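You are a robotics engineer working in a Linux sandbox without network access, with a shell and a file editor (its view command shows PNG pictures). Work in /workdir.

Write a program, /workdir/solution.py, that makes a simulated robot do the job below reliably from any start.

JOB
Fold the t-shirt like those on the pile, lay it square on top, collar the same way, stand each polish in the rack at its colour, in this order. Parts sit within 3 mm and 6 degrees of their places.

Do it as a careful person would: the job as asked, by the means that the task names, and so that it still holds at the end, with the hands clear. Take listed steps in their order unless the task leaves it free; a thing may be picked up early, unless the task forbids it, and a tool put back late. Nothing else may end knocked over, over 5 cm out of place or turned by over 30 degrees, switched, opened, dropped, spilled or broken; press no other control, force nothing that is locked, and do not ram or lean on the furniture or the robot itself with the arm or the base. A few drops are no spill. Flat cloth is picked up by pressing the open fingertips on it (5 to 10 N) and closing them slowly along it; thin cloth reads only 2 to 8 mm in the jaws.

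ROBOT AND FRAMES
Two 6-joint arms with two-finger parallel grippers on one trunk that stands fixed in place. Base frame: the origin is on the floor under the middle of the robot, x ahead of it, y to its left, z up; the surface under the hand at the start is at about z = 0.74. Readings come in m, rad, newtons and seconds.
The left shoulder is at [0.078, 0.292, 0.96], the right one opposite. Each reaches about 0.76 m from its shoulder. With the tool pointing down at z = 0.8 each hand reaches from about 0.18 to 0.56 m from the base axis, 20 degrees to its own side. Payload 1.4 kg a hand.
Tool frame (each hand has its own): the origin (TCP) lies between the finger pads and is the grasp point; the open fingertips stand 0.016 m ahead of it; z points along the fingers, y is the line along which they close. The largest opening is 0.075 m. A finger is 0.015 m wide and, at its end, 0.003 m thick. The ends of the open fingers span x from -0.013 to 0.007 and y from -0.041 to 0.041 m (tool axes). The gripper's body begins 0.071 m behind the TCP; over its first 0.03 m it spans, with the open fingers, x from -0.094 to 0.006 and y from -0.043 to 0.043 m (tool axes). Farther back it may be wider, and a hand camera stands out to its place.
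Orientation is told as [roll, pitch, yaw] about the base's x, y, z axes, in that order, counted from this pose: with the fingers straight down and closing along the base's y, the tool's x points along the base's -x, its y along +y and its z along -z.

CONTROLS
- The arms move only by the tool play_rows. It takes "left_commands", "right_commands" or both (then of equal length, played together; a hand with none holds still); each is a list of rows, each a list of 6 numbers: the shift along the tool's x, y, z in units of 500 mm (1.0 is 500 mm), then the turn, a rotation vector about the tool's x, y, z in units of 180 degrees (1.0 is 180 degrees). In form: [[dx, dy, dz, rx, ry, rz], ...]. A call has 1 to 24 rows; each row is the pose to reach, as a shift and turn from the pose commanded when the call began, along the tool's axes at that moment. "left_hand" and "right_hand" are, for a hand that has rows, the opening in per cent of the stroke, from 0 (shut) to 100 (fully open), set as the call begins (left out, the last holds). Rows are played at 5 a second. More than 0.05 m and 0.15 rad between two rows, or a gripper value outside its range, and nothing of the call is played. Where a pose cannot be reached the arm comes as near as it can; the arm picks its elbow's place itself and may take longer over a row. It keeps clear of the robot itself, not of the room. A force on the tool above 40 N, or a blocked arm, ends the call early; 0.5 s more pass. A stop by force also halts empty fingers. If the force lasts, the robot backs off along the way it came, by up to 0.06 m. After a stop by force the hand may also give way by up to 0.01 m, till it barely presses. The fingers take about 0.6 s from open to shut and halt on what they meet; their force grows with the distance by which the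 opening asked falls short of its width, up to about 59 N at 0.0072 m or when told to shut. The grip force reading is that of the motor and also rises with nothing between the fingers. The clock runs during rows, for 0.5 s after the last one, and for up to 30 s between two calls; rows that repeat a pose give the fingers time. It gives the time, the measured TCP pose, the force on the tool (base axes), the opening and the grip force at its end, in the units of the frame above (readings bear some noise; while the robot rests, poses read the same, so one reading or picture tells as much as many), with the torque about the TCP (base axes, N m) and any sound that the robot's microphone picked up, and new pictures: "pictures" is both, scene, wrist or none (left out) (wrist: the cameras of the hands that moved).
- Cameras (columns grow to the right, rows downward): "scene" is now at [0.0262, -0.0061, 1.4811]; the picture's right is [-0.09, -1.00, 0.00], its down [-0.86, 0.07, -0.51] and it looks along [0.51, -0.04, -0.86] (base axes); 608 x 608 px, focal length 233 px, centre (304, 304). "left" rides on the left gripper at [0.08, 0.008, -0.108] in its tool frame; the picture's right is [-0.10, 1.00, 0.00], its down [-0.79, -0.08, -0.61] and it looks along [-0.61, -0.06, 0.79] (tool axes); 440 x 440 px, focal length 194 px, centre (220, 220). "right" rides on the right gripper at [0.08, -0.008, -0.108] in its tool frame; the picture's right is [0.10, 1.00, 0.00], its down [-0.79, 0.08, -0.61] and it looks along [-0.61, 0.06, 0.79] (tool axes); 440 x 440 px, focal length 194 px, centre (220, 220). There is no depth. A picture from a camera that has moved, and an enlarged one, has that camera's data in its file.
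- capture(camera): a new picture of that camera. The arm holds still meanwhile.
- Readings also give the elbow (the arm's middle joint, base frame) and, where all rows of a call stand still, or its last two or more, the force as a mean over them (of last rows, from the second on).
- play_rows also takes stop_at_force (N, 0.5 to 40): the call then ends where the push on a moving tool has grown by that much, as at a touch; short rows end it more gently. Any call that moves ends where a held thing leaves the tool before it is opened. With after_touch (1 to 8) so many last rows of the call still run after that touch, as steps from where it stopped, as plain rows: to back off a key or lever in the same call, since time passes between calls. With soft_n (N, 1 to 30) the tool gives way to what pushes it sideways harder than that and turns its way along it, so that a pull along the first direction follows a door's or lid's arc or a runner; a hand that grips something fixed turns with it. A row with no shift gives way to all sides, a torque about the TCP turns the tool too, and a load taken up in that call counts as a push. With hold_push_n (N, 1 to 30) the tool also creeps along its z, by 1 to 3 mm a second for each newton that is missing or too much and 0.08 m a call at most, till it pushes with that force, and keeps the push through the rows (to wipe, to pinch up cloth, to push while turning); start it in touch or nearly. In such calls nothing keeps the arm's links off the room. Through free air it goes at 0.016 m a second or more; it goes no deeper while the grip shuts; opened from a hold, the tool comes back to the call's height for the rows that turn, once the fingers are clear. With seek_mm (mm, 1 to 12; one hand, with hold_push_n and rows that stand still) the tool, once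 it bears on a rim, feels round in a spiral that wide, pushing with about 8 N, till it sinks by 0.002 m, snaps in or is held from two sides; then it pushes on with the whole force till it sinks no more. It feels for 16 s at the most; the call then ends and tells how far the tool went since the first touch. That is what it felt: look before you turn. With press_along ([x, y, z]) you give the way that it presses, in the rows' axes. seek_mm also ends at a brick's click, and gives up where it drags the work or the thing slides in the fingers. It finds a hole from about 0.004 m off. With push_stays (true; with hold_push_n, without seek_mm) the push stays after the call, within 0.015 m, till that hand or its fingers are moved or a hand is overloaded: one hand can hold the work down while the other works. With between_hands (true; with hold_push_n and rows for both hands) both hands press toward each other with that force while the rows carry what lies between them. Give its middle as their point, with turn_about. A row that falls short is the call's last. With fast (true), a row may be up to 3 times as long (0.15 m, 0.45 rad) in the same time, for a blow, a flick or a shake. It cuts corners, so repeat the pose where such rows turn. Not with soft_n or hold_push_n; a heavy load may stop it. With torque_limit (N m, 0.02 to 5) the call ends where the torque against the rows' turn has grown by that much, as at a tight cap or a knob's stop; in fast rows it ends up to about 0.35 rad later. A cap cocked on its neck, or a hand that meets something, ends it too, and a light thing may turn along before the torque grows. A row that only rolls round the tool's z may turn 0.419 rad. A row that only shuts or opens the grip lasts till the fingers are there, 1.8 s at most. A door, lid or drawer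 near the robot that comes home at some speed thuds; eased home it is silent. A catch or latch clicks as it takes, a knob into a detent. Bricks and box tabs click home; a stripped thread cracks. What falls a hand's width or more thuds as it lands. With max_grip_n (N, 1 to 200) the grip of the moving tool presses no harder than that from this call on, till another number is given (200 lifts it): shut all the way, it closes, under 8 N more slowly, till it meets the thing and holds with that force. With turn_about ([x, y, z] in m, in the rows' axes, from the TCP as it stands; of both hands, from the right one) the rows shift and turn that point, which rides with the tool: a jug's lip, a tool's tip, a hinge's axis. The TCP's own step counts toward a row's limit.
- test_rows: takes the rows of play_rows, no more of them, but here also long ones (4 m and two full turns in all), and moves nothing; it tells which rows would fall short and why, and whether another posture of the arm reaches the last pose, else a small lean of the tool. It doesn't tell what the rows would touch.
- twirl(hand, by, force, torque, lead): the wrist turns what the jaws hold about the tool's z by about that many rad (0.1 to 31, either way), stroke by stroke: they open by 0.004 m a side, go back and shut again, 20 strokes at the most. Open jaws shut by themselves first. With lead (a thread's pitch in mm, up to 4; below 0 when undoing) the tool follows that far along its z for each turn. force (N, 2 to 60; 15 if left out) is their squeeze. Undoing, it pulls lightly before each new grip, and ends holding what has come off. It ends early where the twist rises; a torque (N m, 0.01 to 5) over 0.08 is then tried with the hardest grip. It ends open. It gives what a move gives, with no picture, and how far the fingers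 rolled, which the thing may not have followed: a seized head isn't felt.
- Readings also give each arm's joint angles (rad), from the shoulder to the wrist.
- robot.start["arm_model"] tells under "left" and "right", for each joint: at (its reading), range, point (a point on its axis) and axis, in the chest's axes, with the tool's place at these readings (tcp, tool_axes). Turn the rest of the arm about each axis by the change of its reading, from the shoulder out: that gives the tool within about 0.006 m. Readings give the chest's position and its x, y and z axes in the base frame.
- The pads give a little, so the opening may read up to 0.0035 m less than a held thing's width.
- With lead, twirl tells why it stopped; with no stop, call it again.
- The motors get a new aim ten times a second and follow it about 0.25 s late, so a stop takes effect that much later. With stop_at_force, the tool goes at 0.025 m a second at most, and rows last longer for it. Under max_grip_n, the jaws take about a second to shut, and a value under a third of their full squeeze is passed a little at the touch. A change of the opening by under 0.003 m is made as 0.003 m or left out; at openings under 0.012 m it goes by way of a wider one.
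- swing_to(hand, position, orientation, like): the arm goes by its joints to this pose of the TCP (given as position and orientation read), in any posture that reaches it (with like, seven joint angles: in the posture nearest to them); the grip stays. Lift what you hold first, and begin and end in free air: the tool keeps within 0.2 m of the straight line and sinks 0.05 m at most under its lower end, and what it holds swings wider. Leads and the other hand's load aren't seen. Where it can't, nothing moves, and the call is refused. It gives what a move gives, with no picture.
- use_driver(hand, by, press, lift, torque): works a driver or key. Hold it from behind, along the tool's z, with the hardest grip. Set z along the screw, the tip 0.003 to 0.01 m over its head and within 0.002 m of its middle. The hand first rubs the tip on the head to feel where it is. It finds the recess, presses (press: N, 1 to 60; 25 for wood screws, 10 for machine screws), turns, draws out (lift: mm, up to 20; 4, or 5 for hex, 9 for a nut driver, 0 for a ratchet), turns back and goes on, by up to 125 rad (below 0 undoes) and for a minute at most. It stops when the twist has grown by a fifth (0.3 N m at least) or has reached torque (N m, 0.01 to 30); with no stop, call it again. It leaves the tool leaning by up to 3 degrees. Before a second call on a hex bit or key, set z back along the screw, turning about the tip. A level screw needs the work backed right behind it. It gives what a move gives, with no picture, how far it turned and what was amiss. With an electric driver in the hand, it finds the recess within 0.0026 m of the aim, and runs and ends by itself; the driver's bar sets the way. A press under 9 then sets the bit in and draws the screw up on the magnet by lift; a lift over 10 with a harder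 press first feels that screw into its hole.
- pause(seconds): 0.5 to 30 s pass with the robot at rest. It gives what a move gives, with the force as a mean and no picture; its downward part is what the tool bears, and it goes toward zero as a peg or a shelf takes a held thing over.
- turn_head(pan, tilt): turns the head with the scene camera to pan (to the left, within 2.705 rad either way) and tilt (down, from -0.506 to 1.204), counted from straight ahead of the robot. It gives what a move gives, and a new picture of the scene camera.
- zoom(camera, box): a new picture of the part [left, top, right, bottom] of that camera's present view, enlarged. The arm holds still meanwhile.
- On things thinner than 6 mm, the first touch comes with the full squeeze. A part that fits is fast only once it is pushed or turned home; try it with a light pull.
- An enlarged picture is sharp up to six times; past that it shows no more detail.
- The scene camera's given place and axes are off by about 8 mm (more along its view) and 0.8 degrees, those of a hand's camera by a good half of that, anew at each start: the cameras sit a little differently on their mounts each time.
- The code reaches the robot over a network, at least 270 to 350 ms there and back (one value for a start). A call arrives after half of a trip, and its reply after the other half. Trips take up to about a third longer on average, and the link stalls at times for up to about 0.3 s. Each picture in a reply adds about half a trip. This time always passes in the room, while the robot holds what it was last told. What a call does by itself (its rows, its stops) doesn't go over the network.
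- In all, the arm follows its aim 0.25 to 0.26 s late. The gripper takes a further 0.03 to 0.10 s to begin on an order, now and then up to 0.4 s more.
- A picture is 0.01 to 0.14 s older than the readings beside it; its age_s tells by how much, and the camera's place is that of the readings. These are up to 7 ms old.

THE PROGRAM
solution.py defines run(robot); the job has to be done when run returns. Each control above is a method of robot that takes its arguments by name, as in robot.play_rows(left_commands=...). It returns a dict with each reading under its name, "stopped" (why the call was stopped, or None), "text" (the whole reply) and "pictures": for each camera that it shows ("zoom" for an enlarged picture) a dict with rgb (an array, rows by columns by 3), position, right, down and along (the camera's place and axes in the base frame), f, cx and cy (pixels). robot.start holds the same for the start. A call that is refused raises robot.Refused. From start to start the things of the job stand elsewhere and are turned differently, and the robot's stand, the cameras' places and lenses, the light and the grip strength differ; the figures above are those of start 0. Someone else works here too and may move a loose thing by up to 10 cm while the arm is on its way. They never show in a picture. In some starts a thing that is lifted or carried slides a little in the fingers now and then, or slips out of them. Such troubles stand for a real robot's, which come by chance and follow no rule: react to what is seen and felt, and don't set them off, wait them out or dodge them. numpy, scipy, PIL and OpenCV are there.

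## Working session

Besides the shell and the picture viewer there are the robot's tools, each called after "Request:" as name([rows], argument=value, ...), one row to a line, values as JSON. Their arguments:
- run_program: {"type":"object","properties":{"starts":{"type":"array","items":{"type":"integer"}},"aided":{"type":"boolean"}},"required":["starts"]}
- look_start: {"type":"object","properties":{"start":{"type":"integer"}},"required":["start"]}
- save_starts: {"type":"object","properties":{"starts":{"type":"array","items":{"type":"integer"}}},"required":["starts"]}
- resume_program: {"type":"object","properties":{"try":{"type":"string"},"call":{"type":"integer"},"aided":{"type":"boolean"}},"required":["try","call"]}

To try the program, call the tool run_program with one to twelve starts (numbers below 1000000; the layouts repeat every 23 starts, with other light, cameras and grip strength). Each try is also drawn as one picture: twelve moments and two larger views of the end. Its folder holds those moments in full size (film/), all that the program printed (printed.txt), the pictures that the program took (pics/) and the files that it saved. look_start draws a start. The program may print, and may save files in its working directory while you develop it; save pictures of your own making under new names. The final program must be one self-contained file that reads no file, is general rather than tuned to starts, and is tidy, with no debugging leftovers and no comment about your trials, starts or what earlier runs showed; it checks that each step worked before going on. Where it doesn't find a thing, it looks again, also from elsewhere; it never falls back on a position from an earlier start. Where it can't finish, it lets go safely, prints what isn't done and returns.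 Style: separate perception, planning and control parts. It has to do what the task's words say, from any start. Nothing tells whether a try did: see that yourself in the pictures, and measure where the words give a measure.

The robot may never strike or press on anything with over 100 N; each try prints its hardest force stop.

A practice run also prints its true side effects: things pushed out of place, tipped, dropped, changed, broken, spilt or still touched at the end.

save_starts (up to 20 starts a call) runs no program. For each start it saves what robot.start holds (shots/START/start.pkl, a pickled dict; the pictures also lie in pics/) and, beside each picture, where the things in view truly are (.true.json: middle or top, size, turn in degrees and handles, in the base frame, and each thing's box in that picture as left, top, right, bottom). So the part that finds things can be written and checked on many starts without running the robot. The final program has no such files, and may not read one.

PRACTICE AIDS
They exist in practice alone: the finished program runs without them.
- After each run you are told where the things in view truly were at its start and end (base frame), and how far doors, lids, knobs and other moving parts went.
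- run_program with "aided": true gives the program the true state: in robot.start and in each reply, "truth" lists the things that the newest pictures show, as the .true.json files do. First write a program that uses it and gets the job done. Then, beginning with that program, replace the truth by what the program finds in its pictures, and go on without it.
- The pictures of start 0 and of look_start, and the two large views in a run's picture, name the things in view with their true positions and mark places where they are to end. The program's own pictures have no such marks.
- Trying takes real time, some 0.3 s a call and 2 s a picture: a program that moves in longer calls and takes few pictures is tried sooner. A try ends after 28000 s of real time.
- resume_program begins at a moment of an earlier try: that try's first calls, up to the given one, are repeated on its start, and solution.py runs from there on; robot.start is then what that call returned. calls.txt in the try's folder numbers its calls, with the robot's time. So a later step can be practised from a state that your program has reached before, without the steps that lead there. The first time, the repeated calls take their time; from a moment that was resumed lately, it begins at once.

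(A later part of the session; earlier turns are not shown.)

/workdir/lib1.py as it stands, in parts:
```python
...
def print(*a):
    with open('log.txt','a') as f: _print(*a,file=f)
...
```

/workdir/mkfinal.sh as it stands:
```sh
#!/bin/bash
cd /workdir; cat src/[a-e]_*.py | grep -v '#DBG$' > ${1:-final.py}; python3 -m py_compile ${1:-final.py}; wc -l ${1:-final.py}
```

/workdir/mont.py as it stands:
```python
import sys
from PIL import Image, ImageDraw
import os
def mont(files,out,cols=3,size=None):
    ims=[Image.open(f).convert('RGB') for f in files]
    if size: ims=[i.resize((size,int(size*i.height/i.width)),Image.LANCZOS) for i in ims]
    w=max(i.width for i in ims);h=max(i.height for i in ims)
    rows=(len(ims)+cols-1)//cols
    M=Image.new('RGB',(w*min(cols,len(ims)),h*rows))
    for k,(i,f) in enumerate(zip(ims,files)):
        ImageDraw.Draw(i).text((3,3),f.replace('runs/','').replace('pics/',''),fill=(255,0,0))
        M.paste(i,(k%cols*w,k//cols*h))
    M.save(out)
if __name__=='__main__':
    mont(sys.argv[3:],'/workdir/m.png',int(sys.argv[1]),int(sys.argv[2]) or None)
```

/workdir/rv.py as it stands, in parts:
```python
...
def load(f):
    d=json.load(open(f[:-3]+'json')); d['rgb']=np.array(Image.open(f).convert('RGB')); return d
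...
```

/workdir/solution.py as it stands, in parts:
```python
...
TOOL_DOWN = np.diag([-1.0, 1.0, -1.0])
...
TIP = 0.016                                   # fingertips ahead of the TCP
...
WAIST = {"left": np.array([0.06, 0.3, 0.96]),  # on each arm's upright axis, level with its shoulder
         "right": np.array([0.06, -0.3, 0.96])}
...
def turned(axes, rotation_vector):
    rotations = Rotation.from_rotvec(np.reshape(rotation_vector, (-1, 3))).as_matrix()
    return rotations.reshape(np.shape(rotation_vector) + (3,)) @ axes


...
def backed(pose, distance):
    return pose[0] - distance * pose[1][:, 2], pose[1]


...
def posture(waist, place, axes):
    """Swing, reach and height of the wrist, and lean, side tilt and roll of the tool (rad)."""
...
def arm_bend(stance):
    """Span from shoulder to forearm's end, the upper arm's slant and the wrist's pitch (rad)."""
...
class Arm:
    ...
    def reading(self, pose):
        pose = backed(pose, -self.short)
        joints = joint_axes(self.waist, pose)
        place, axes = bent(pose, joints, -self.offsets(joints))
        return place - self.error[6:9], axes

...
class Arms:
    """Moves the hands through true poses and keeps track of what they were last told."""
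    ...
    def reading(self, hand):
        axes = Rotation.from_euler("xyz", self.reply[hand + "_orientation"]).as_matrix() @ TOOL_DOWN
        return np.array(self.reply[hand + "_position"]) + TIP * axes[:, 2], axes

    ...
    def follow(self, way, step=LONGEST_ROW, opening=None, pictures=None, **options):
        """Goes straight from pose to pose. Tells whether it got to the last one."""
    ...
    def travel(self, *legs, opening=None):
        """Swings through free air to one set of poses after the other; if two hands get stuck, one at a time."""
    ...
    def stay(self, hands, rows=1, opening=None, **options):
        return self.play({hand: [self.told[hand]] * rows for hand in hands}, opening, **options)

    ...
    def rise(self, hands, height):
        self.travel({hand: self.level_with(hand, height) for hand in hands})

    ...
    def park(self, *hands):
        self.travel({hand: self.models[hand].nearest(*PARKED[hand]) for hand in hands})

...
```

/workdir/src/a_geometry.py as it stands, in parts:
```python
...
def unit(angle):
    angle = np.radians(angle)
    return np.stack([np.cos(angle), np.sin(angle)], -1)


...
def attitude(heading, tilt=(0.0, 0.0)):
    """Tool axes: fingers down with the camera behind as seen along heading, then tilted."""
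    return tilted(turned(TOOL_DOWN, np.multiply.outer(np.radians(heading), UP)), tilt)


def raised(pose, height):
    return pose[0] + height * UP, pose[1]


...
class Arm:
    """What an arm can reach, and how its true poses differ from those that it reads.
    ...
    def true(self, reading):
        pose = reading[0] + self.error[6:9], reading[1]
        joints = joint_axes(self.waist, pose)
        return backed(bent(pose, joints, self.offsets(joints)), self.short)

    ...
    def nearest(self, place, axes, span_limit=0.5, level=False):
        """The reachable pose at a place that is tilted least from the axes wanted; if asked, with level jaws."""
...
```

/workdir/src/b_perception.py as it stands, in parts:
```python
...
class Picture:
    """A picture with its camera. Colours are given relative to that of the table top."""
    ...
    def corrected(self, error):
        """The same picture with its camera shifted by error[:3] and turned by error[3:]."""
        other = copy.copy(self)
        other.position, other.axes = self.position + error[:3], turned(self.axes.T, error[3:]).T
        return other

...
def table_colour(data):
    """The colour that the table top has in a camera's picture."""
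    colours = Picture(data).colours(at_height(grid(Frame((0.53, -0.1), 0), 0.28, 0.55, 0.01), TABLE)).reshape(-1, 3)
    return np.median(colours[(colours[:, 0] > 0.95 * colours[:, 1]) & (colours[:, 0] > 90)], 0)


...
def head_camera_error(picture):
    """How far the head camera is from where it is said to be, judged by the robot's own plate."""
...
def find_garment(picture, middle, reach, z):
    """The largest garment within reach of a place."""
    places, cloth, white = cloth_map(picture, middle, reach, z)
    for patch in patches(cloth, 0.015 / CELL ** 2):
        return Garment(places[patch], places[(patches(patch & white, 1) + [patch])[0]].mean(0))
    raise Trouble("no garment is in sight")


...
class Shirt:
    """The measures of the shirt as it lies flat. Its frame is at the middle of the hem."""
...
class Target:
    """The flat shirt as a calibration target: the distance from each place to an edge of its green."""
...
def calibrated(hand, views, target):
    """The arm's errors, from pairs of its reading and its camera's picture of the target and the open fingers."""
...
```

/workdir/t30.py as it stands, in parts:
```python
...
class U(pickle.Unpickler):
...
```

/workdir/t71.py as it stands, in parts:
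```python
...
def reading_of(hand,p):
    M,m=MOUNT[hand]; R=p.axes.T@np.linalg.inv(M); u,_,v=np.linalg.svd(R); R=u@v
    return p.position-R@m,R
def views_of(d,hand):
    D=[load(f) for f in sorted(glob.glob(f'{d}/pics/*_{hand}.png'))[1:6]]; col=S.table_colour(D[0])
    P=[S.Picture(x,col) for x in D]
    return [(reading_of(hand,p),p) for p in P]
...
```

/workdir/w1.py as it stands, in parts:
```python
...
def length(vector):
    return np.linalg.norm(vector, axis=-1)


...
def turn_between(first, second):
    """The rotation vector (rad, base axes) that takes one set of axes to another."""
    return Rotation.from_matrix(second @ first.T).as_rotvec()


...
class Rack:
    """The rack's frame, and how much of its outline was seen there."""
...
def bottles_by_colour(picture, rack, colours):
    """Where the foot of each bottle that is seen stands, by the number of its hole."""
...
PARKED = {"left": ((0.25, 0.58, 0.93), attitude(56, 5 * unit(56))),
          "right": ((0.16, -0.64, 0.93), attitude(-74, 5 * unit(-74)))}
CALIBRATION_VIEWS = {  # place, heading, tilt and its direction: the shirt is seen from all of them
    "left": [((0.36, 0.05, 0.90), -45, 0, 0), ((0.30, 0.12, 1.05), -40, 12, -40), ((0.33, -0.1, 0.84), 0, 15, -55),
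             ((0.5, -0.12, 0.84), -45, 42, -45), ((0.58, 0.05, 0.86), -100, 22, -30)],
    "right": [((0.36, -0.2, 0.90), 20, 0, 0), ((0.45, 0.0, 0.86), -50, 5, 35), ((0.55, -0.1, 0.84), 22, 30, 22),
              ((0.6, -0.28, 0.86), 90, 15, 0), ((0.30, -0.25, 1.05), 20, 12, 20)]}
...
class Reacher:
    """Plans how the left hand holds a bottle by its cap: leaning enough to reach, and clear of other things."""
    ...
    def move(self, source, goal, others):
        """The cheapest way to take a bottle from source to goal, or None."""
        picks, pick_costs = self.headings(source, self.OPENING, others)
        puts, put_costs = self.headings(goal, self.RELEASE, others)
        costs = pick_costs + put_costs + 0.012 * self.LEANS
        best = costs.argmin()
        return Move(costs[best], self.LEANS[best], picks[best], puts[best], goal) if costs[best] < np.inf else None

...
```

```bash
cd /workdir; grep -h TEXT runs/*/log.txt runs/*/printed.txt 2>/dev/null | sed 's/-\?[0-9][0-9.]*/N/g' | cut -c1-330 | sort | uniq -c | sort -rn | head -20; echo; grep -rhoiE ".{0,120}(out of reach|short|robot itself|keeps? clear|collid).{0,160}" runs/0[0-2]*/printed.txt runs/0[0-2]*/log.txt | grep -v '^SHORT' | sed 's/-\?[0-9][0-9.]*/N/g' | sort | uniq -c | sort -rn | head -20
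```

```text
    310     TEXT ['stops so far: N, the hardest at N N']
     23     TEXT ['stops so far: N, the hardest at N N', 'stopped in row N (right hand): the force on the tool passed its limit at N N (the readings are from after the stop); the commanded pose is now the measured one']
     18     TEXT ['the left tool went since the first touch: [N, N, N]']
     18     TEXT ["left hand out of reach, approached as far as the arm can: row N (row N: the arm would meet the robot's body; short by N m and N rad)"]
     15     TEXT ['stops so far: N']
     15     TEXT ['stopped in row N (right hand): the force on the tool passed its limit at N N (the readings are from after the stop); the commanded pose is now the measured one']
      8     TEXT ['stopped in row N (left hand): the force on the tool passed its limit at N N (the readings are from after the stop); the commanded pose is now the measured one']
      8     TEXT ["right hand out of reach, approached as far as the arm can: row N (row N: the arm would meet the robot's body; short by N m and N rad)", 'stops so far: N, the hardest at N N']
      7     TEXT ['right hand out of reach, approached as far as the arm can: row N (row N: joint N at its end (N is at the shoulder); short by N m and N rad)']
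      6     TEXT ["right hand out of reach, approached as far as the arm can: row N (row N: the arm would meet the robot's body; short by N m and N rad)"]
      6     TEXT ["right hand out of reach, approached as far as the arm can: row N (row N: the arm can't take that pose from this posture; short by N m and N rad)"]
      5     TEXT ['left hand out of reach, approached as far as the arm can: row N (row N: joint N at its end (N is at the shoulder); short by N m and N rad)']
      4     TEXT ['stopped (left hand): the force on the tool passed its limit at N N (the readings are from after the stop); the commanded pose is now the measured one']
      4     TEXT ['left hand out of reach, approached as far as the arm can: row N (row N: the arm would meet the other arm; short by N m and N rad)']
      4     TEXT ['left hand out of reach, approached as far as the arm can: row N (row N: the arm would meet the other arm; short by N m and N rad)', 'right hand out of reach, approached as far as the arm can: row N (row N: the arm would meet the other arm; short by N m and N rad)']
      4     TEXT ["right hand out of reach, approached as far as the arm can: row N (row N: the arm would meet the robot's body; short by N m and N rad)", 'stops so far: N']
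      3     TEXT ['right hand out of reach, approached as far as the arm can: row N (row N: the arm is stretched; short by N m and N rad)']
      3     TEXT ['left hand out of reach, approached as far as the arm can: row N (row N: the arm would meet the other arm; short by N m and N rad)', 'right hand out of reach, approached as far as the arm can: row N (row N: the arm would meet the other arm; short by N m and N rad)', 'the right forearm leant on something, up to N N']
      3     TEXT ["left hand out of reach, approached as far as the arm can: row N (row N: the arm can't take that pose from this posture; short by N m and N rad)"]
      2     TEXT ['the right forearm leant on something, up to N N']

     18     TEXT ["left hand out of reach, approached as far as the arm can: row N (row N: the arm would meet the robot's body; short by N m and N rad)"]
      8     TEXT ["right hand out of reach, approached as far as the arm can: row N (row N: the arm would meet the robot's body; short by N m and N rad)", 'stops so far: N, the hardest at N N']
      7     TEXT ['right hand out of reach, approached as far as the arm can: row N (row N: joint N at its end (N is at the shoulder); short by N m and N rad)']
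      6 N N N [N N N] left hand would fall short: row N (row N: the arm would meet the robot's body; short by N m and N rad; no clear posture reaches the last pose from here; it does with the tool turned by [N, N, N] rad about the base axes)
      6     TEXT ["right hand out of reach, approached as far as the arm can: row N (row N: the arm would meet the robot's body; short by N m and N rad)"]
      6     TEXT ["right hand out of reach, approached as far as the arm can: row N (row N: the arm can't take that pose from this posture; short by N m and N rad)"]
      5 dict_keys(['stopped', 'text', 'left hand would fall short', 'pictures'])
      5     TEXT ['left hand out of reach, approached as far as the arm can: row N (row N: joint N at its end (N is at the shoulder); short by N m and N rad)']
      4 N N N [ N N N] left hand would fall short: row N, N, N, N, N, N (row N: the arm would meet the robot's body; short by N m and N rad; no clear posture reaches the last pose from here)
      4     TEXT ['left hand out of reach, approached as far as the arm can: row N (row N: the arm would meet the other arm; short by N m and N rad)']
      4     TEXT ['left hand out of reach, approached as far as the arm can: row N (row N: the arm would meet the other arm; short by N m and N rad)', 'right hand out of reach, approached as far as the arm can: row N (row N: the arm would meet the other arm; short by N m and N
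      4     TEXT ["right hand out of reach, approached as far as the arm can: row N (row N: the arm would meet the robot's body; short by N m and N rad)", 'stops so far: N']
      3 N N N [ N N N] left hand would fall short: row N, N, N (row N: the arm would meet the robot's body; short by N m and N rad; no clear posture reaches the last pose from here)
      3 N N N [ N N N] left hand would fall short: row N, N (row N: the arm would meet the robot's body; short by N m and N rad; no clear posture reaches the last pose from here; it does with the tool turned by [N, N, N] rad about the base axes)
      3 N N N [ N N N ] left hand would fall short: row N, N, N, N, N, N, N (row N: the arm would meet the robot's body; short by N m and N rad; no clear posture reaches the last pose from here)
      3 N N N [ N     N N] left hand would fall short: row N, N (row N: the arm would meet the robot's body; short by N m and N rad; no clear posture reaches the last pose from here; it does with the tool turned by [N, N, N] rad about the base axes)
      3     TEXT ['right hand out of reach, approached as far as the arm can: row N (row N: the arm is stretched; short by N m and N rad)']
      3     TEXT ["left hand out of reach, approached as far as the arm can: row N (row N: the arm can't take that pose from this posture; short by N m and N rad)"]
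      2 SIDE N N N N N ["right hand would fall short: row N (row N: the arm would meet the robot's body; short by N m and N rad; no clear posture reaches the last pose from here; it does with the tool turned by [N, N, N] rad about the base axes)"]
      2 N N N [N N N] left hand would fall short: row N, N (row N: the arm would meet the robot's body; short by N m and N rad; no clear posture reaches the last pose from here; it does with the tool turned by [N, N, N] rad about the base axes)
```

```bash
cd /workdir; cat > t77.py <<'E'
import glob,numpy as np,sys
from t30 import U
from scipy.spatial.transform import Rotation
import w1 as S
np.set_printoptions(suppress=True,linewidth=250,precision=0)
for f in sorted(glob.glob(sys.argv[1]+'/record.pkl')):
    try: r=U(open(f,'rb')).load()
    except Exception: continue
    for h in S.HANDS:
        out=[]
        for tag,told,_,rep in r['record']:
            if h in told and S.length(told[h][0]-S.PARKED[h][0])<0.04:
                R=Rotation.from_euler('xyz',rep[h+'_orientation']).as_matrix()@S.TOOL_DOWN; t=np.array(rep[h+'_position'])+S.TIP*R[:,2]
                out.append(np.r_[1000*(t-told[h][0]),10*np.degrees(S.turn_between(told[h][1],R)),rep['clock']])
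        if len(out) and abs(np.array(out)[:,:3]).max()>4.5: print(f[5:-11],h[0]); print(np.array(out)[abs(np.array(out)[:,:3]).max(1)>4.5][:3])
E
python3 t77.py 'runs/03[1-8]_*'; python3 mont.py 4 440 runs/045_start5013/pics/{247_left,253_left}.png runs/045_start5013/film/{09,10}*
```

```text
032_start2001 l
[[ -2.  -3.  -6. -11.   8.   1. 161.]
 [ -4.  -6.  -7. -13.   7.   1. 199.]
 [ -2.  -7.  -9. -17.   9.  -2. 238.]]
033_start2023 l
[[  5.   5.   4.  10.  -7.  -4. 178.]]
034_start18 r
[[  1.   5.  -1.   2.   2.   4. 263.]]
034_start22 l
[[  5.   1.   1.   3.  -1.  -3. 495.]]
035_start14 l
[[ -5.   2.  17.  32.  34.  -2.  89.]
 [ -5.   2.  18.  33.  33.  -3.  90.]
 [ -6.   3.  17.  32.  34.  -3. 165.]]
035_start14 r
[[-17. -14. -15.  -7.   1.   3.  89.]
 [-17. -13. -15.  -8.   3.   4.  90.]
 [-17. -14. -14.  -6.   2.   6. 165.]]
035_start17 l
[[-16.  17. -23.   3.   5.  -3.  92.]
 [-16.  17. -23.   0.   4.  -5.  93.]
 [-16.  15. -22.   2.   5.  -6. 180.]]
035_start17 r
[[-10.  -3.  22. -26.  47.  -2.  92.]
 [-10.  -2.  22. -25.  46.   2.  93.]
 [ -9.  -3.  21. -29.  48.   0. 180.]]
035_start18 r
[[-19. -13. -16.  -4.   3.   4. 163.]
 [-19. -14. -15.  -6.   4.   3. 164.]]
035_start21 l
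[[-16.  12. -29.  -1.  -0.  -5. 155.]
 [-16.  11. -28.   1.   1.  -3. 157.]]
035_start4 l
[[ -9.  11. -17.   4.  -0.  -5. 161.]
 [ -9.  11. -18.   3.   3.  -5. 162.]]
037_start3012 l
[[  5.   4.   4.   9.  -4.  -3. 500.]]
037_start3013 l
[[ -2.  -5.  -6. -11.   6.   1. 465.]
 [ -1.  -5.  -7. -11.   6.   1. 538.]
 [ -4.  -6.  -7. -12.   8.   1. 572.]]
```

```bash
cd /workdir; cat > t78.py <<'E'
import glob,numpy as np,sys
from t30 import U
from scipy.spatial.transform import Rotation
import w1 as S
np.set_printoptions(suppress=True,linewidth=250,precision=1)
f,h,t0,t1=sys.argv[1],sys.argv[2],float(sys.argv[3]),float(sys.argv[4])
r=U(open(f+'/record.pkl','rb')).load()
for tag,told,_,rep in r['record']:
    if h in told and t0<=rep['clock']<=t1:
        R=Rotation.from_euler('xyz',rep[h+'_orientation']).as_matrix()@S.TOOL_DOWN; t=np.array(rep[h+'_position'])+S.TIP*R[:,2]
        print(rep['clock'],tag.split(':')[0],(1000*t).round(),(1000*(t-told[h][0])).round(),np.degrees(S.turn_between(told[h][1],R)),[round(a,2) for a in rep[h+'_joint angles']],'PARK'*int(S.length(told[h][0]-S.PARKED[h][0])<0.04),[k for k in rep if not k.startswith(('left_','right_','chest','head','pict','truth','clock','stopped')) and 'allow' not in k])
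E
python3 t78.py runs/032_start2001 left 80 245 | cut -c1-170;  python3 t78.py runs/037_start3013 left 415 470 | cut -c1-170
```

```text
80.2 go [408. 325. 795.] [ 1. -0.  3.] [ 0.2 -0.2 -0.1] [-0.05, 0.47, 0.0, 1.93, 0.58, 1.61, -0.01]  []
81.2 sight [408. 325. 795.] [ 1. -0.  3.] [ 0.2 -0.2 -0.1] [-0.05, 0.47, 0.0, 1.93, 0.58, 1.61, -0.01]  []
83.7 set_down [402. 324. 773.] [-0. -0.  1.] [ 0.2 -0.2 -0.2] [-0.05, 0.52, 0.0, 1.96, 0.51, 1.61, -0.01]  []
85.0 let_go [402. 324. 773.] [0. 0. 4.] [-0.  0.  0.] [-0.05, 0.52, 0.0, 1.96, 0.51, 1.61, -0.01]  []
86.4 let_go [403. 324. 773.] [1. 0. 3.] [ 0.  -0.3 -0. ] [-0.05, 0.52, 0.0, 1.97, 0.51, 1.61, -0.01]  []
88.4 let_go [401. 324. 845.] [-1.  0. -3.] [-0.   0.3  0. ] [-0.05, 0.38, 0.0, 1.84, 0.78, 1.61, -0.01]  []
91.4 go [249. 556. 930.] [-1. -0. -0.] [ 0.3 -0.2 -0. ] [-0.92, 0.34, 0.0, 1.55, 1.24, 1.61, 0.05] PARK []
98.7 go [604. 156. 815.] [2. 1. 6.] [-0.2 -0.5  0.2] [0.27, 1.05, 0.0, 0.86, 0.82, 1.6, -0.01]  []
99.7 take [604. 156. 813.] [1. 1. 4.] [-0.2 -0.3  0.2] [0.27, 1.05, 0.0, 0.86, 0.82, 1.6, -0.01]  []
101.5 take [605. 155. 771.] [1. 1. 5.] [-0.2 -0.3  0.2] [0.27, 1.1, 0.0, 0.93, 0.7, 1.6, -0.01]  []
103.3 take [604. 155. 768.] [0. 0. 1.] [-0.1 -0.4  0.1] [0.27, 1.1, 0.0, 0.94, 0.68, 1.61, -0.01]  []
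105.0 take [602. 157. 839.] [-2.  3. -5.] [0.1 0.4 0.2] [0.27, 1.05, 0.0, 0.76, 0.94, 1.6, -0.01]  []
109.2 go [470. 431. 790.] [-0.  0.  3.] [ 0.3 -0.2  0.1] [-0.29, 0.56, 0.0, 1.84, 0.33, 1.61, -0.01]  []
110.2 sight [470. 430. 790.] [-0.  0.  3.] [ 0.4 -0.1  0.2] [-0.29, 0.56, 0.0, 1.84, 0.33, 1.61, -0.01]  []
113.0 set_down [463. 428. 768.] [1. 0. 3.] [ 0.3 -0.4  0.2] [-0.29, 0.6, 0.0, 1.88, 0.28, 1.61, -0.01]  []
114.3 let_go [463. 428. 767.] [ 0. -0.  3.] [-0.   0.  -0.1] [-0.29, 0.6, 0.0, 1.88, 0.27, 1.61, -0.01]  []
115.7 let_go [463. 428. 767.] [ 0. -0.  2.] [ 0.  -0.1 -0.1] [-0.29, 0.6, 0.0, 1.89, 0.27, 1.61, -0.01]  []
117.7 let_go [461. 427. 838.] [-2. -1. -4.] [-0.1  0.4 -0.2] [-0.29, 0.46, 0.0, 1.78, 0.53, 1.61, -0.01]  []
120.5 go [252. 556. 931.] [ 1. -0.  0.] [ 0.1 -0.1 -0. ] [-0.91, 0.35, 0.0, 1.54, 1.25, 1.61, 0.05] PARK []
123.5 go [252. 556. 931.] [ 1. -0.  0.] [ 0.1 -0.1 -0. ] [-0.91, 0.35, 0.0, 1.54, 1.25, 1.61, 0.05] PARK []
129.2 go [410. 325. 802.] [-0.  0.  2.] [-0.2 -0.2  0. ] [-0.06, 0.14, 0.0, 2.67, -0.49, 1.6, -0.01]  []
130.2 take [410. 325. 802.] [-0.  0.  2.] [-0.2 -0.2  0. ] [-0.06, 0.14, 0.0, 2.67, -0.49, 1.6, -0.01]  []
132.0 take [415. 325. 760.] [1. 1. 1.] [-0.2 -0.2 -0.1] [-0.05, 0.37, 0.0, 2.68, -0.73, 1.6, -0.01]  []
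134.0 take [414. 325. 760.] [-0.  0.  1.] [-0.1 -0.1  0.1] [-0.05, 0.38, 0.0, 2.68, -0.74, 1.6, -0.0]  []
135.6 take [414. 325. 832.] [-1.  0. -3.] [-0.2  0.2  0. ] [-0.05, 0.02, 0.0, 2.61, -0.3, 1.6, -0.0]  []
139.6 go [739. 276. 813.] [3. 4. 8.] [-0.1 -1.   0.3] [0.04, 1.21, 0.0, 0.74, 0.34, 1.6, -0.01]  []
140.6 sight [736. 275. 809.] [0. 3. 4.] [-0.  -0.3  0.2] [0.04, 1.21, 0.0, 0.75, 0.35, 1.6, -0.01]  []
143.5 work_in [737. 272. 785.] [-4.  2. -2.] [0.  0.7 0.2] [0.05, 1.17, 0.0, 1.01, 0.03, 1.61, -0.01]  []
144.9 work_in [744. 270. 789.] [-1.  2.  2.] [-0.  -0.1  0.1] [0.05, 1.18, 0.0, 0.97, 0.04, 1.61, -0.01]  []
147.8 depth_after [736. 271. 774.] [ 8.  1. 10.] [-0.4 -2.2  0.4] [0.05, 1.18, 0.0, 1.02, 0.0, 1.61, 0.0]  []
149.6 depth_after [727. 272. 758.] [1. 2. 1.] [ 0.  -0.   0.3] [0.05, 1.34, 0.0, 0.65, 0.4, 1.61, -0.01]  []
150.6 insert [740. 271. 772.] [14.  1. 15.] [-0.2 -3.4  0.2] [0.05, 1.33, 0.0, 0.64, 0.36, 1.61, -0.01]  []
152.4 let_go [742. 271. 772.] [2. 0. 4.] [-0.  -0.4  0.1] [0.05, 1.35, 0.0, 0.62, 0.36, 1.61, -0.0]  []
153.8 let_go [742. 271. 770.] [ 2. -0.  2.] [-0.  -0.1  0.1] [0.05, 1.35, 0.0, 0.61, 0.36, 1.61, -0.0]  []
155.9 let_go [734. 271. 830.] [ -6.   0. -17.] [0.1 2.3 0.1] [0.05, 1.34, 0.0, 0.38, 0.66, 1.61, -0.01]  []
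160.7 go [248. 552. 924.] [-2. -3. -6.] [-1.1  0.8  0.1] [-0.92, 0.36, 0.0, 1.55, 1.24, 1.61, 0.05] PARK []
166.5 go [519. 343. 807.] [-1.  1.  3.] [-0.1 -0.3  0.2] [-0.08, 0.48, 0.0, 2.0, 0.01, 1.6, -0.01]  []
167.5 take [519. 343. 807.] [-1.  1.  4.] [-0.1 -0.4  0.2] [-0.08, 0.48, 0.0, 2.0, 0.01, 1.6, -0.01]  []
169.4 take [521. 342. 764.] [-0.  1.  2.] [-0.1 -0.2  0.1] [-0.08, 0.6, 0.0, 2.02, -0.13, 1.6, -0.01]  []
171.2 take [522. 342. 764.] [0. 1. 2.] [-0.1 -0.4 -0. ] [-0.08, 0.6, 0.0, 2.02, -0.13, 1.6, -0.01]  []
172.8 take [520. 342. 833.] [-2.  1. -6.] [-0.2  0.6  0.1] [-0.08, 0.44, 0.0, 1.93, 0.14, 1.6, -0.01]  []
176.0 go [693. 306. 813.] [3. 3. 5.] [-0.2 -0.2  0.3] [0.0, 1.15, 0.0, 0.77, 0.57, 1.6, -0.01]  []
177.0 sight [693. 306. 813.] [3. 3. 5.] [-0.2 -0.2  0.2] [0.0, 1.15, 0.0, 0.77, 0.57, 1.6, -0.01]  []
179.7 work_in [687. 305. 787.] [-6.  3. -4.] [0.1 1.  0.3] [0.0, 1.04, 0.0, 1.13, 0.22, 1.61, -0.01]  []
181.1 work_in [700. 300. 795.] [0. 2. 4.] [ 0.1 -0.2 -0. ] [0.01, 1.07, 0.0, 1.05, 0.24, 1.61, -0.01]  []
184.0 depth_after [692. 300. 783.] [11.  1. 14.] [-0.6 -2.9  0.1] [0.01, 1.06, 0.0, 1.12, 0.2, 1.6, 0.0]  []
186.2 depth_after [688. 302. 776.] [14.  2. 12.] [-0.3 -3.5  0.5] [0.01, 1.07, 0.0, 1.13, 0.2, 1.61, 0.0]  []
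188.0 depth_after [690. 301. 776.] [ 9.  2. 10.] [ 0.  -2.1  0.3] [0.01, 1.22, 0.0, 0.75, 0.55, 1.61, -0.0]  []
189.0 insert [691. 301. 777.] [ 9.  1. 10.] [ 0.  -2.3  0.3] [0.01, 1.22, 0.0, 0.75, 0.55, 1.61, -0.0]  []
191.1 let_go [693. 301. 778.] [ 2. -0.  5.] [ 0.1 -0.5  0.1] [0.01, 1.22, 0.0, 0.75, 0.53, 1.61, -0.0]  []
192.5 let_go [693. 302. 777.] [2. 1. 4.] [ 0.1 -0.4  0.2] [0.01, 1.22, 0.0, 0.75, 0.54, 1.61, -0.0]  []
194.5 let_go [682. 303. 824.] [ -9.   2. -28.] [0.  3.4 0.2] [0.01, 1.24, 0.0, 0.5, 0.84, 1.61, -0.0]  []
199.2 go [247. 550. 923.] [-4. -6. -7.] [-1.3  0.7  0.1] [-0.92, 0.35, 0.0, 1.57, 1.24, 1.61, 0.05] PARK []
205.0 go [459. 230. 806.] [1. 0. 3.] [-0.1 -0.1  0.2] [0.19, 0.33, 0.0, 2.21, -0.01, 1.6, -0.01]  []
206.0 take [459. 230. 806.] [1. 0. 3.] [-0.1 -0.1  0.2] [0.19, 0.33, 0.0, 2.21, -0.01, 1.6, -0.01]  []
207.8 take [461. 229. 764.] [1. 0. 2.] [-0.1 -0.   0.1] [0.19, 0.46, 0.0, 2.24, -0.17, 1.6, -0.01]  []
209.7 take [462. 229. 764.] [1. 0. 1.] [-0.3 -0.3  0.1] [0.19, 0.47, 0.0, 2.24, -0.19, 1.6, -0.01]  []
211.3 take [459. 231. 836.] [-1.  2. -4.] [-0.   0.4  0.3] [0.18, 0.26, 0.0, 2.15, 0.12, 1.6, -0.01]  []
214.7 go [677. 247. 809.] [-0. -1.  1.] [-0.   0.2 -0. ] [0.1, 1.12, 0.0, 0.81, 0.6, 1.6, -0.01]  []
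215.7 sight [676. 246. 808.] [-1. -1.  1.] [ 0.   0.4 -0. ] [0.1, 1.12, 0.0, 0.81, 0.6, 1.6, -0.01]  []
218.6 work_in [678. 247. 783.] [-4. -1. -6.] [ 0.1  0.8 -0. ] [0.1, 1.04, 0.0, 1.13, 0.25, 1.6, -0.01]  []
220.0 work_in [684. 247. 791.] [-1. -1.  2.] [-0.   0.1  0.1] [0.09, 1.04, 0.0, 1.1, 0.26, 1.6, -0.01]  []
222.8 depth_after [679. 249. 783.] [12. -1. 14.] [-0.7 -3.   0.2] [0.09, 1.04, 0.0, 1.15, 0.22, 1.6, -0.01]  []
225.0 depth_after [673. 248. 773.] [13. -3. 10.] [-1.  -3.3 -0.1] [0.09, 1.04, 0.0, 1.16, 0.22, 1.59, -0.01]  []
226.8 depth_after [677. 248. 775.] [ 8. -2. 10.] [-0.8 -1.9  0. ] [0.09, 1.19, 0.0, 0.8, 0.56, 1.59, -0.01]  []
227.9 insert [677. 248. 775.] [ 8. -2. 10.] [-0.8 -1.9  0. ] [0.09, 1.19, 0.0, 0.8, 0.56, 1.59, -0.01]  []
229.7 let_go [678. 247. 776.] [ 1. -1.  4.] [-0.1 -0.5 -0.1] [0.09, 1.19, 0.0, 0.81, 0.55, 1.59, -0.01]  []
231.1 let_go [678. 247. 775.] [ 1. -0.  4.] [-0.1 -0.4 -0.1] [0.09, 1.19, 0.0, 0.81, 0.55, 1.59, -0.01]  []
233.1 let_go [672. 248. 839.] [ -5.   1. -11.] [ 0.1  1.9 -0.1] [0.09, 1.19, 0.0, 0.54, 0.86, 1.59, -0.01]  []
237.7 go [248. 549. 921.] [-2. -7. -9.] [-1.7  0.9 -0.2] [-0.91, 0.36, 0.0, 1.57, 1.24, 1.6, 0.05] PARK []
242.9 go [458. 428. 809.] [-0.  2.  3.] [-0.1 -0.2  0.3] [-0.3, 0.44, 0.0, 1.97, 0.26, 1.6, -0.01]  []
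244.0 take [458. 428. 809.] [-0.  2.  3.] [-0.1 -0.2  0.3] [-0.3, 0.44, 0.0, 1.97, 0.26, 1.6, -0.01]  []
428.3 go [253. 557. 931.] [ 2.  1. -0.] [ 0.2  0.2 -0.1] [-0.91, 0.36, 0.0, 1.52, 1.26, 1.6, 0.04] PARK []
434.1 go [417. 325. 802.] [ 1. -1.  2.] [-0.1  0.  -0.2] [-0.06, 0.16, 0.0, 2.63, -0.47, 1.59, -0.02]  []
435.2 see_bottle [417. 325. 802.] [ 1. -1.  2.] [-0.1  0.  -0.2] [-0.06, 0.16, 0.0, 2.63, -0.47, 1.59, -0.02]  []
437.5 take [418. 324. 761.] [0. 0. 2.] [-0.1  0.1 -0.2] [-0.05, 0.37, 0.0, 2.66, -0.7, 1.59, -0.02]  []
439.6 take [418. 325. 760.] [0. 1. 2.] [0.2 0.  0.2] [-0.05, 0.38, 0.0, 2.66, -0.71, 1.6, -0.02]  []
441.2 take [417. 325. 833.] [-0.  0. -2.] [0.2 0.2 0.1] [-0.05, 0.03, 0.0, 2.59, -0.29, 1.6, -0.02]  []
445.0 go [736. 274. 819.] [ 2. -1. 11.] [ 0.  -1.  -0.1] [0.05, 1.19, 0.0, 0.76, 0.35, 1.59, -0.02]  []
446.1 see_bottle [736. 275. 820.] [ 3.  0. 12.] [ 0.1 -1.1  0. ] [0.04, 1.19, 0.0, 0.76, 0.35, 1.59, -0.02]  []
449.1 work_in [739. 273. 793.] [-1.  1.  5.] [0.1 0.3 0.1] [0.05, 1.16, 0.0, 1.0, 0.04, 1.6, -0.02]  []
450.6 work_in [740. 271. 791.] [-2.  0.  4.] [ 0.1  0.3 -0.1] [0.05, 1.17, 0.0, 0.99, 0.04, 1.6, -0.02]  []
453.4 depth_after [735. 273. 773.] [9. 1. 9.] [-0.6 -2.2  0.2] [0.05, 1.18, 0.0, 1.03, 0.01, 1.59, -0.01]  []
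455.2 depth_after [727. 272. 762.] [4. 0. 5.] [-0.2 -0.6  0.1] [0.05, 1.32, 0.0, 0.67, 0.39, 1.6, -0.02]  []
456.4 let_go [738. 272. 772.] [10. -1. 14.] [-0.1 -2.7  0. ] [0.05, 1.32, 0.0, 0.67, 0.35, 1.6, -0.02]  []
457.8 let_go [734. 272. 770.] [ 7. -1. 11.] [-0.1 -1.9 -0. ] [0.05, 1.32, 0.0, 0.67, 0.36, 1.6, -0.02]  []
459.9 let_go [721. 274. 823.] [ -6.   2. -14.] [0.1 2.1 0.1] [0.05, 1.29, 0.0, 0.48, 0.65, 1.6, -0.02]  []
464.7 go [250. 550. 926.] [-2. -5. -6.] [-1.1  0.6  0.1] [-0.91, 0.36, 0.0, 1.55, 1.25, 1.6, 0.04] PARK []
```

View /workdir/m.png

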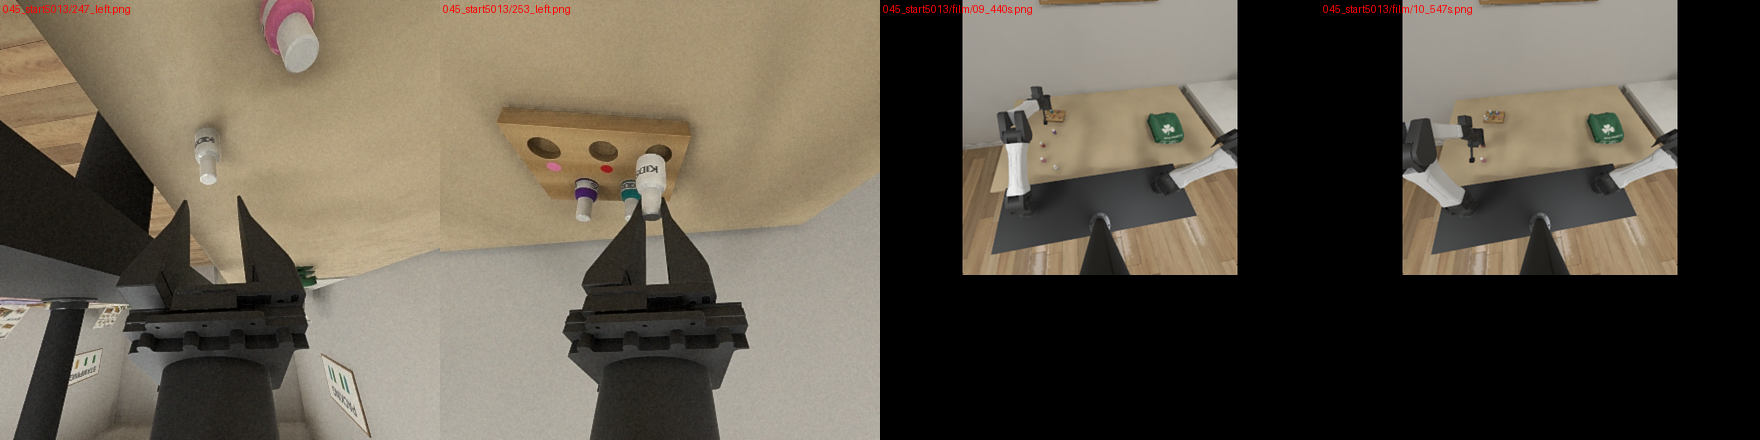

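```bash
cd /workdir; cat > t79.py <<'E'
import glob,os,sys,pickle,numpy as np,importlib
from t71 import views_of,reading_of
from rv import load,views
O=importlib.import_module('sol045')
np.set_printoptions(suppress=True,linewidth=200,precision=1)
d=sys.argv[1]
files=sorted(glob.glob(d+'/pics/*.png'))
z0=sorted(glob.glob(d+'/pics/*_zoom.png'))[0]
sc=load(sorted(glob.glob(d+'/pics/*_scene.png'))[1]); hc=O.table_colour(sc); he=O.head_camera_error(O.Picture(sc,hc)); p=O.Picture(load(z0),hc).corrected(he)
sh=O.Shirt(p,O.find_garment(p,(0.5,-0.14),(0.36,0.4),O.CLOTH_TOP)); T=O.Target(p,sh)
V=views_of(d,'left'); o,_=O.calibrated('left',V,T); print(np.degrees(o.error[:6]),1000*o.error[6:])
for (rd,_),(place,h,t,tw) in zip(V,O.CALIBRATION_VIEWS['left']):
    g=O.Arm('left').nearest(place,O.attitude(h,t*O.unit(tw))); print('cal',1000*(rd[0]-g[0]),np.degrees(O.turn_between(g[1],rd[1])))
colours=None; last=None
for a,b in zip(files,files[1:]):
    if a.endswith('zoom.png') and b.endswith('left.png') and load(a)['position'][2]>1.3 and files.index(b)>18:
        p=O.Picture(load(a),hc).corrected(he); rack=O.Rack(p,last); last=rack.frame
        colours=rack.colours if colours is None else colours
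        feet=O.bottles_by_colour(p,rack,colours); rd=reading_of('left',O.Picture(load(b))); t,R=o.true(rd)
        hole=min(feet,key=lambda h:O.length(feet[h][:2]-t[:2])); others=[f for h,f in feet.items() if h!=hole]
        mv=O.Reacher(o,rack).move(feet[hole],rack.seats[hole],others)
        if not mv: print(b,'none'); continue
        pose=O.raised(O.Reacher.pose(feet[hole],mv.pick,mv.lean),0.04)
        print(b[-12:],hole,1000*feet[hole],'lean',mv.lean,'pick',round(mv.pick),'seat',1000*rack.seats[hole],'off',1000*(t-pose[0]),'tool',1000*(t-pose[0])@R,'rot',np.degrees(O.turn_between(pose[1],R)))
E
python3 t79.py runs/045_start5013;python3 t79.py runs/045_start5012
```

```text
[ 0.3  0.1  0.2  4.9 -0.2 -1.2] [17.2  7.6  2.3 21.5  2.4  4.6 -3.  -1.5  0.1 -1.7]
cal [3.6 0.2 0.2] [-0.4 -0.4  0.2]
cal [ 1.8 -1.1 -2.6] [ 0.6  0.1 -0.2]
cal [2.1 0.7 0.6] [ 0.1 -0.1 -0.1]
cal [ 0.8 -0.5  2. ] [ 0.3 -0.1 -0.1]
cal [ 1.5 -4.6  1.5] [-0.6 -0.4 -0.1]
208_left.png 3 [464. 234. 740.] lean 42.0 pick -1 seat [716.3 274.9 750. ] off [1.4 0.5 6.9] tool [-5.7  0.6 -4.2] rot [ 0.  -0.4  0.1]
226_left.png 4 [530. 250. 740.] lean 40.0 pick -7 seat [703.  227.4 750. ] off [ 1.6 -0.   7.1] tool [-5.9  0.1 -4.4] rot [-0.2 -0.4  0.2]
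247_left.png 0 [264. 228. 740.] lean 28.0 pick -93 seat [661.2 311.8 750. ] off [1.1 1.5 4.7] tool [-0.8  1.1 -4.9] rot [ 0.2 -0.3 -0. ]
265_left.png 1 [434. 324. 740.] lean 26.0 pick 3 seat [647.5 262.2 750. ] off [-21.5   0.3  11.1] tool [ 15.8   1.4 -18.3] rot [0.1 4.2 0.2]
275_left.png 1 [434. 324. 740.] lean 26.0 pick 3 seat [647.5 262.2 750. ] off [-21.3  -0.5  10.4] tool [ 16.    0.5 -17.6] rot [0.  4.4 0. ]
285_left.png 1 [434. 324. 740.] lean 26.0 pick 3 seat [647.5 262.2 750. ] off [-20.4   0.3  10. ] tool [ 15.2   1.3 -16.9] rot [-0.   4.2  0.2]
294_left.png 2 [324. 310. 740.] lean 26.0 pick -29 seat [639.  212.9 750. ] off [-20.4   0.8  18.3] tool [ 10.   -9.8 -23.6] rot [0.3 4.2 0.2]
304_left.png 2 [324. 310. 740.] lean 26.0 pick -29 seat [639.1 213.  750. ] off [-20.9   0.4  17.4] tool [ 10.5 -10.4 -22.8] rot [0.  4.1 0.2]
313_left.png 2 [324. 310. 740.] lean 26.0 pick -29 seat [639.1 212.9 750. ] off [-22.7   0.1  17.7] tool [ 11.9 -11.7 -23.4] rot [-0.1  4.4  0.1]
[-0.2 -0.2  0.1  2.7  2.1 -2. ] [ 4.1  0.6 -6.9 15.6  0.5  3.2  1.4 -4.5 -2.8 -1.4]
cal [ 0.1 -0.1  0.9] [-0.3 -0.3  0.3]
cal [ 0.6  0.3 -3.2] [ 0.5  0.4 -0.2]
cal [-0.1  2.8  0.8] [-0.  -0.1 -0.1]
cal [ 0.  -1.3  3.3] [-0.2 -0.3  0. ]
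cal [ 0.2 -2.   2.8] [-0.4 -0.3  0. ]
062_left.png 2 [380. 146. 740.] lean 32.0 pick -26 seat [657.8 307.8 750. ] off [-0.9  1.1  1.5] tool [ 0.9  0.6 -1.7] rot [ 7.5 15.7  0.3]
198_left.png 0 [480. 442. 740.] lean 48.0 pick 19 seat [730.7 239.4 750. ] off [ 4.1  2.9 -0.3] tool [-3.   1.4  3.8] rot [-0.  -0.3 -0.1]
218_left.png 1 [508. 246. 740.] lean 38.0 pick 3 seat [689.4 273.9 750. ] off [4.2 0.9 0.4] tool [-3.5  0.7  2.3] rot [-0.1 -0.3 -0.1]
237_left.png 3 [492. 310. 740.] lean 36.0 pick 1 seat [669.4 219.5 750. ] off [ 4.2  1.8 -0. ] tool [-3.4  1.7  2.6] rot [-0.  -0.5  0.1]
256_left.png 2 [394. 316. 740.] lean 30.0 pick 3 seat [647.9 309.7 750. ] off [ 4.   1.  -1.6] tool [-2.7  0.8  3.4] rot [-0.1 -0.4  0.1]
276_left.png 4 [314. 250. 740.] lean 26.0 pick -41 seat [627.2 253.9 750. ] off [ 2.8 -0.4 -2.6] tool [-1.   1.5  3.4] rot [ 0.  -0.3  0.3]
```

```bash
cd /workdir; cat > x14.py <<'E'
def run(robot):
    arms = Arms(robot)
    def show(tag):
        r = arms.reading('left'); t = arms.told['left']
        print(tag, arms.reply['clock'], (1000 * (r[0] - t[0])).round(1), np.degrees(turn_between(t[1], r[1])).round(1), arms.reply['left_joint angles'], [l for l in arms.reply['text'].split('\n') if not l.startswith(('clock', 'left_', 'right_', 'chest', 'head pan', 'left joints', 'right joints'))], arms.reply['stopped'])
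    def anchor():
        place, axes = backed(arms.told['left'], TIP)
        arms.reply = robot.swing_to(hand='left', position=place.tolist(), orientation=Rotation.from_matrix(axes @ TOOL_DOWN).as_euler('xyz').tolist(), like=list(arms.reply['left_joint angles']))
    arms.stay(['left'], opening=0.04)
    arms.rise(['left'], 0.17); arms.park('left'); show('parked')
    anchor(); show('anchored'); arms.stay(['left']); show('stay')
    arms.told['left'] = arms.told['left'][0] + (0.02, 0, -0.01), turned(arms.told['left'][1], np.array([0, 0.07, 0]))
    arms.park('left'); show('offset'); anchor(); show('anchored'); arms.stay(['left']); show('stay')
    arms.travel({'left': Reacher.pose(np.array([0.45, 0.42, 0.82]), 10, 26)}); show('away')
    arms.park('left'); show('parked')
    for x in (0.66, 0.675, 0.69):
        low = Reacher.pose(np.array([x, 0.42, 0.79]), 11, 28)
        arms.travel({'left': Reacher.pose(np.array([0.6, 0.42, 0.83]), 11, 28)}); arms.follow({'left': [raised(low, -0.02)]}); show('low')
        for h in (0.03, 0.045, 0.06):
            p = raised(low, h); print('span', arm_bend(posture(WAIST['left'], *p))[0].round(4))
            arms.follow({'left': [p]}, 0.016); show('up')
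        arms.park('left'); show('parked'); arms.stay(['left'], 3); show('stay'); anchor(); show('anchored')
E
./mkfinal.sh solution.py; cat x14.py >> solution.py
```

```text
1916 solution.py
```

Request:
resume_program(try="045_start5013", call=228)

```text
start 5013: the program ran to its end; ended at 635 s after 46 calls; force stops 12, the hardest at 40 N; side effects: none; picture: runs/047_start5013/film.png
truly, at the start (base frame, m): green t-shirt middle [0.474, -0.14, 0.742], its own corners (two of the hem, then the upper outer ends) [[0.214, 0.042, 0.742], [0.214, -0.322, 0.743], [0.601, -0.415, 0.743], [0.601, 0.134, 0.743]], the middle of its top edge [0.698, -0.14, 0.742], 100% lying open; party rack middle [0.689, 0.251, 0.75], turned 78.0 degrees; party polish middle [0.377, 0.147, 0.766], turned -157.0 degrees; party polish middle [0.434, 0.32, 0.766], turned -172.0 degrees; party polish middle [0.265, 0.224, 0.766], turned -72.0 degrees; party polish middle [0.53, 0.247, 0.766], turned -96.0 degrees; party polish middle [0.465, 0.232, 0.766], turned -165.0 degrees
truly, at the end (base frame, m): green t-shirt middle [0.444, -0.547, 0.795], its own corners (two of the hem, then the upper outer ends) [[0.5, -0.48, 0.786], [0.562, -0.577, 0.782], [0.476, -0.523, 0.783], [0.459, -0.562, 0.799]], the middle of its top edge [0.561, -0.554, 0.788], 27% lying open; party rack middle [0.676, 0.254, 0.75], turned 80.0 degrees; party polish middle [0.324, 0.306, 0.766], turned -130.0 degrees; party polish middle [0.434, 0.32, 0.766], turned -172.0 degrees; party polish middle [0.655, 0.308, 0.776], turned 21.0 degrees; party polish middle [0.693, 0.226, 0.776], turned -94.0 degrees; party polish middle [0.701, 0.275, 0.776], turned -168.0 degrees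; folded green t-shirt middle [0.445, -0.553, 0.771], turned -95.0 degrees; folded green t-shirt middle [0.446, -0.559, 0.75], turned -96.0 degrees
] [-0.204, 1.283, 0.0, 0.466, 1.002, 1.559, -0.012] ['stops so far: 5, the hardest at 40 N', 'stopped (left hand): the force on the tool passed its limit at 40 N (the readings are from after the stop); the commanded pose is now the measured one'] stopped (left hand): the force on the tool passed its limit at 40 N (the readings are from after the stop); the commanded pose is now the measured one
span 0.5479
up 598.2 [0. 0. 0.] [0. 0. 0.] [-0.208, 1.297, 0.0, 0.525, 1.007, 1.56, -0.014] ['stops so far: 6, the hardest at 40 N'] None
span 0.552
up 601.5 [0. 0. 0.] [0. 0. 0.] [-0.206, 1.304, 0.0, 0.503, 1.058, 1.56, -0.012] ['stops so far: 7, the hardest at 40 N'] None
span 0.5565
up 604.6 [0. 0. 0.] [0. 0. 0.] [-0.206, 1.328, 0.0, 0.504, 1.082, 1.56, -0.012] ['stops so far: 8, the hardest at 40 N'] None
parked 608.5 [4.6 4.1 6.1] [ 1.2 -2.6 -0.2] [-0.983, 0.318, 0.0, 1.552, 1.14, 1.545, -0.007] ['stops so far: 8, the hardest at 40 N'] None
stay 610.1 [3.9 3.1 5.3] [ 1.1 -2.5 -0.2] [-0.983, 0.318, 0.0, 1.555, 1.141, 1.545, -0.007] ['stops so far: 8, the hardest at 40 N'] None
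anchored 611.2 [-1.1  0.1  0.8] [ 0.2 -0.4  0.4] [-0.979, 0.333, 0.0, 1.555, 1.159, 1.569, 0.003] ['stops so far: 8, the hardest at 40 N'] None
low 618.2 [0. 0. 0.] [0. 0. 0.] [-0.201, 1.248, 0.0, 0.431, 0.988, 1.566, -0.007] ['stops so far: 8, the hardest at 40 N'] None
span 0.5621
up 621.7 [0. 0. 0.] [0. 0. 0.] [-0.204, 1.307, 0.0, 0.55, 1.021, 1.566, -0.009] ['stops so far: 9, the hardest at 40 N'] None
span 0.5661
up 624.7 [0. 0. 0.] [0. 0. 0.] [-0.204, 1.349, 0.0, 0.541, 1.103, 1.562, -0.009] ['stops so far: 11, the hardest at 40 N', 'stopped (left hand): the force on the tool passed its limit at 40 N (the readings are from after the stop); the commanded pose is now the measured one'] stopped (left hand): the force on the tool passed its limit at 40 N (the readings are from after the stop); the commanded pose is now the measured one
span 0.5705
up 628.1 [0. 0. 0.] [0. 0. 0.] [-0.201, 1.335, 0.0, 0.534, 1.15, 1.562, -0.009] ['stops so far: 12, the hardest at 40 N'] None
parked 631.9 [9.3 4.3 0.2] [ 1.2 -2.5 -0.2] [-0.972, 0.333, 0.0, 1.557, 1.122, 1.546, 0.002] ['stops so far: 12, the hardest at 40 N'] None
stay 633.4 [9.  4.1 0.2] [ 1.2 -2.5 -0.2] [-0.972, 0.333, 0.0, 1.557, 1.124, 1.546, 0.002] ['stops so far: 12, the hardest at 40 N'] None
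anchored 634.5 [ 0.7 -0.9  0.7] [ 0.1 -0.4 -0. ] [-0.974, 0.335, 0.0, 1.553, 1.162, 1.566, 0.002] ['stops so far: 12, the hardest at 40 N'] None
```

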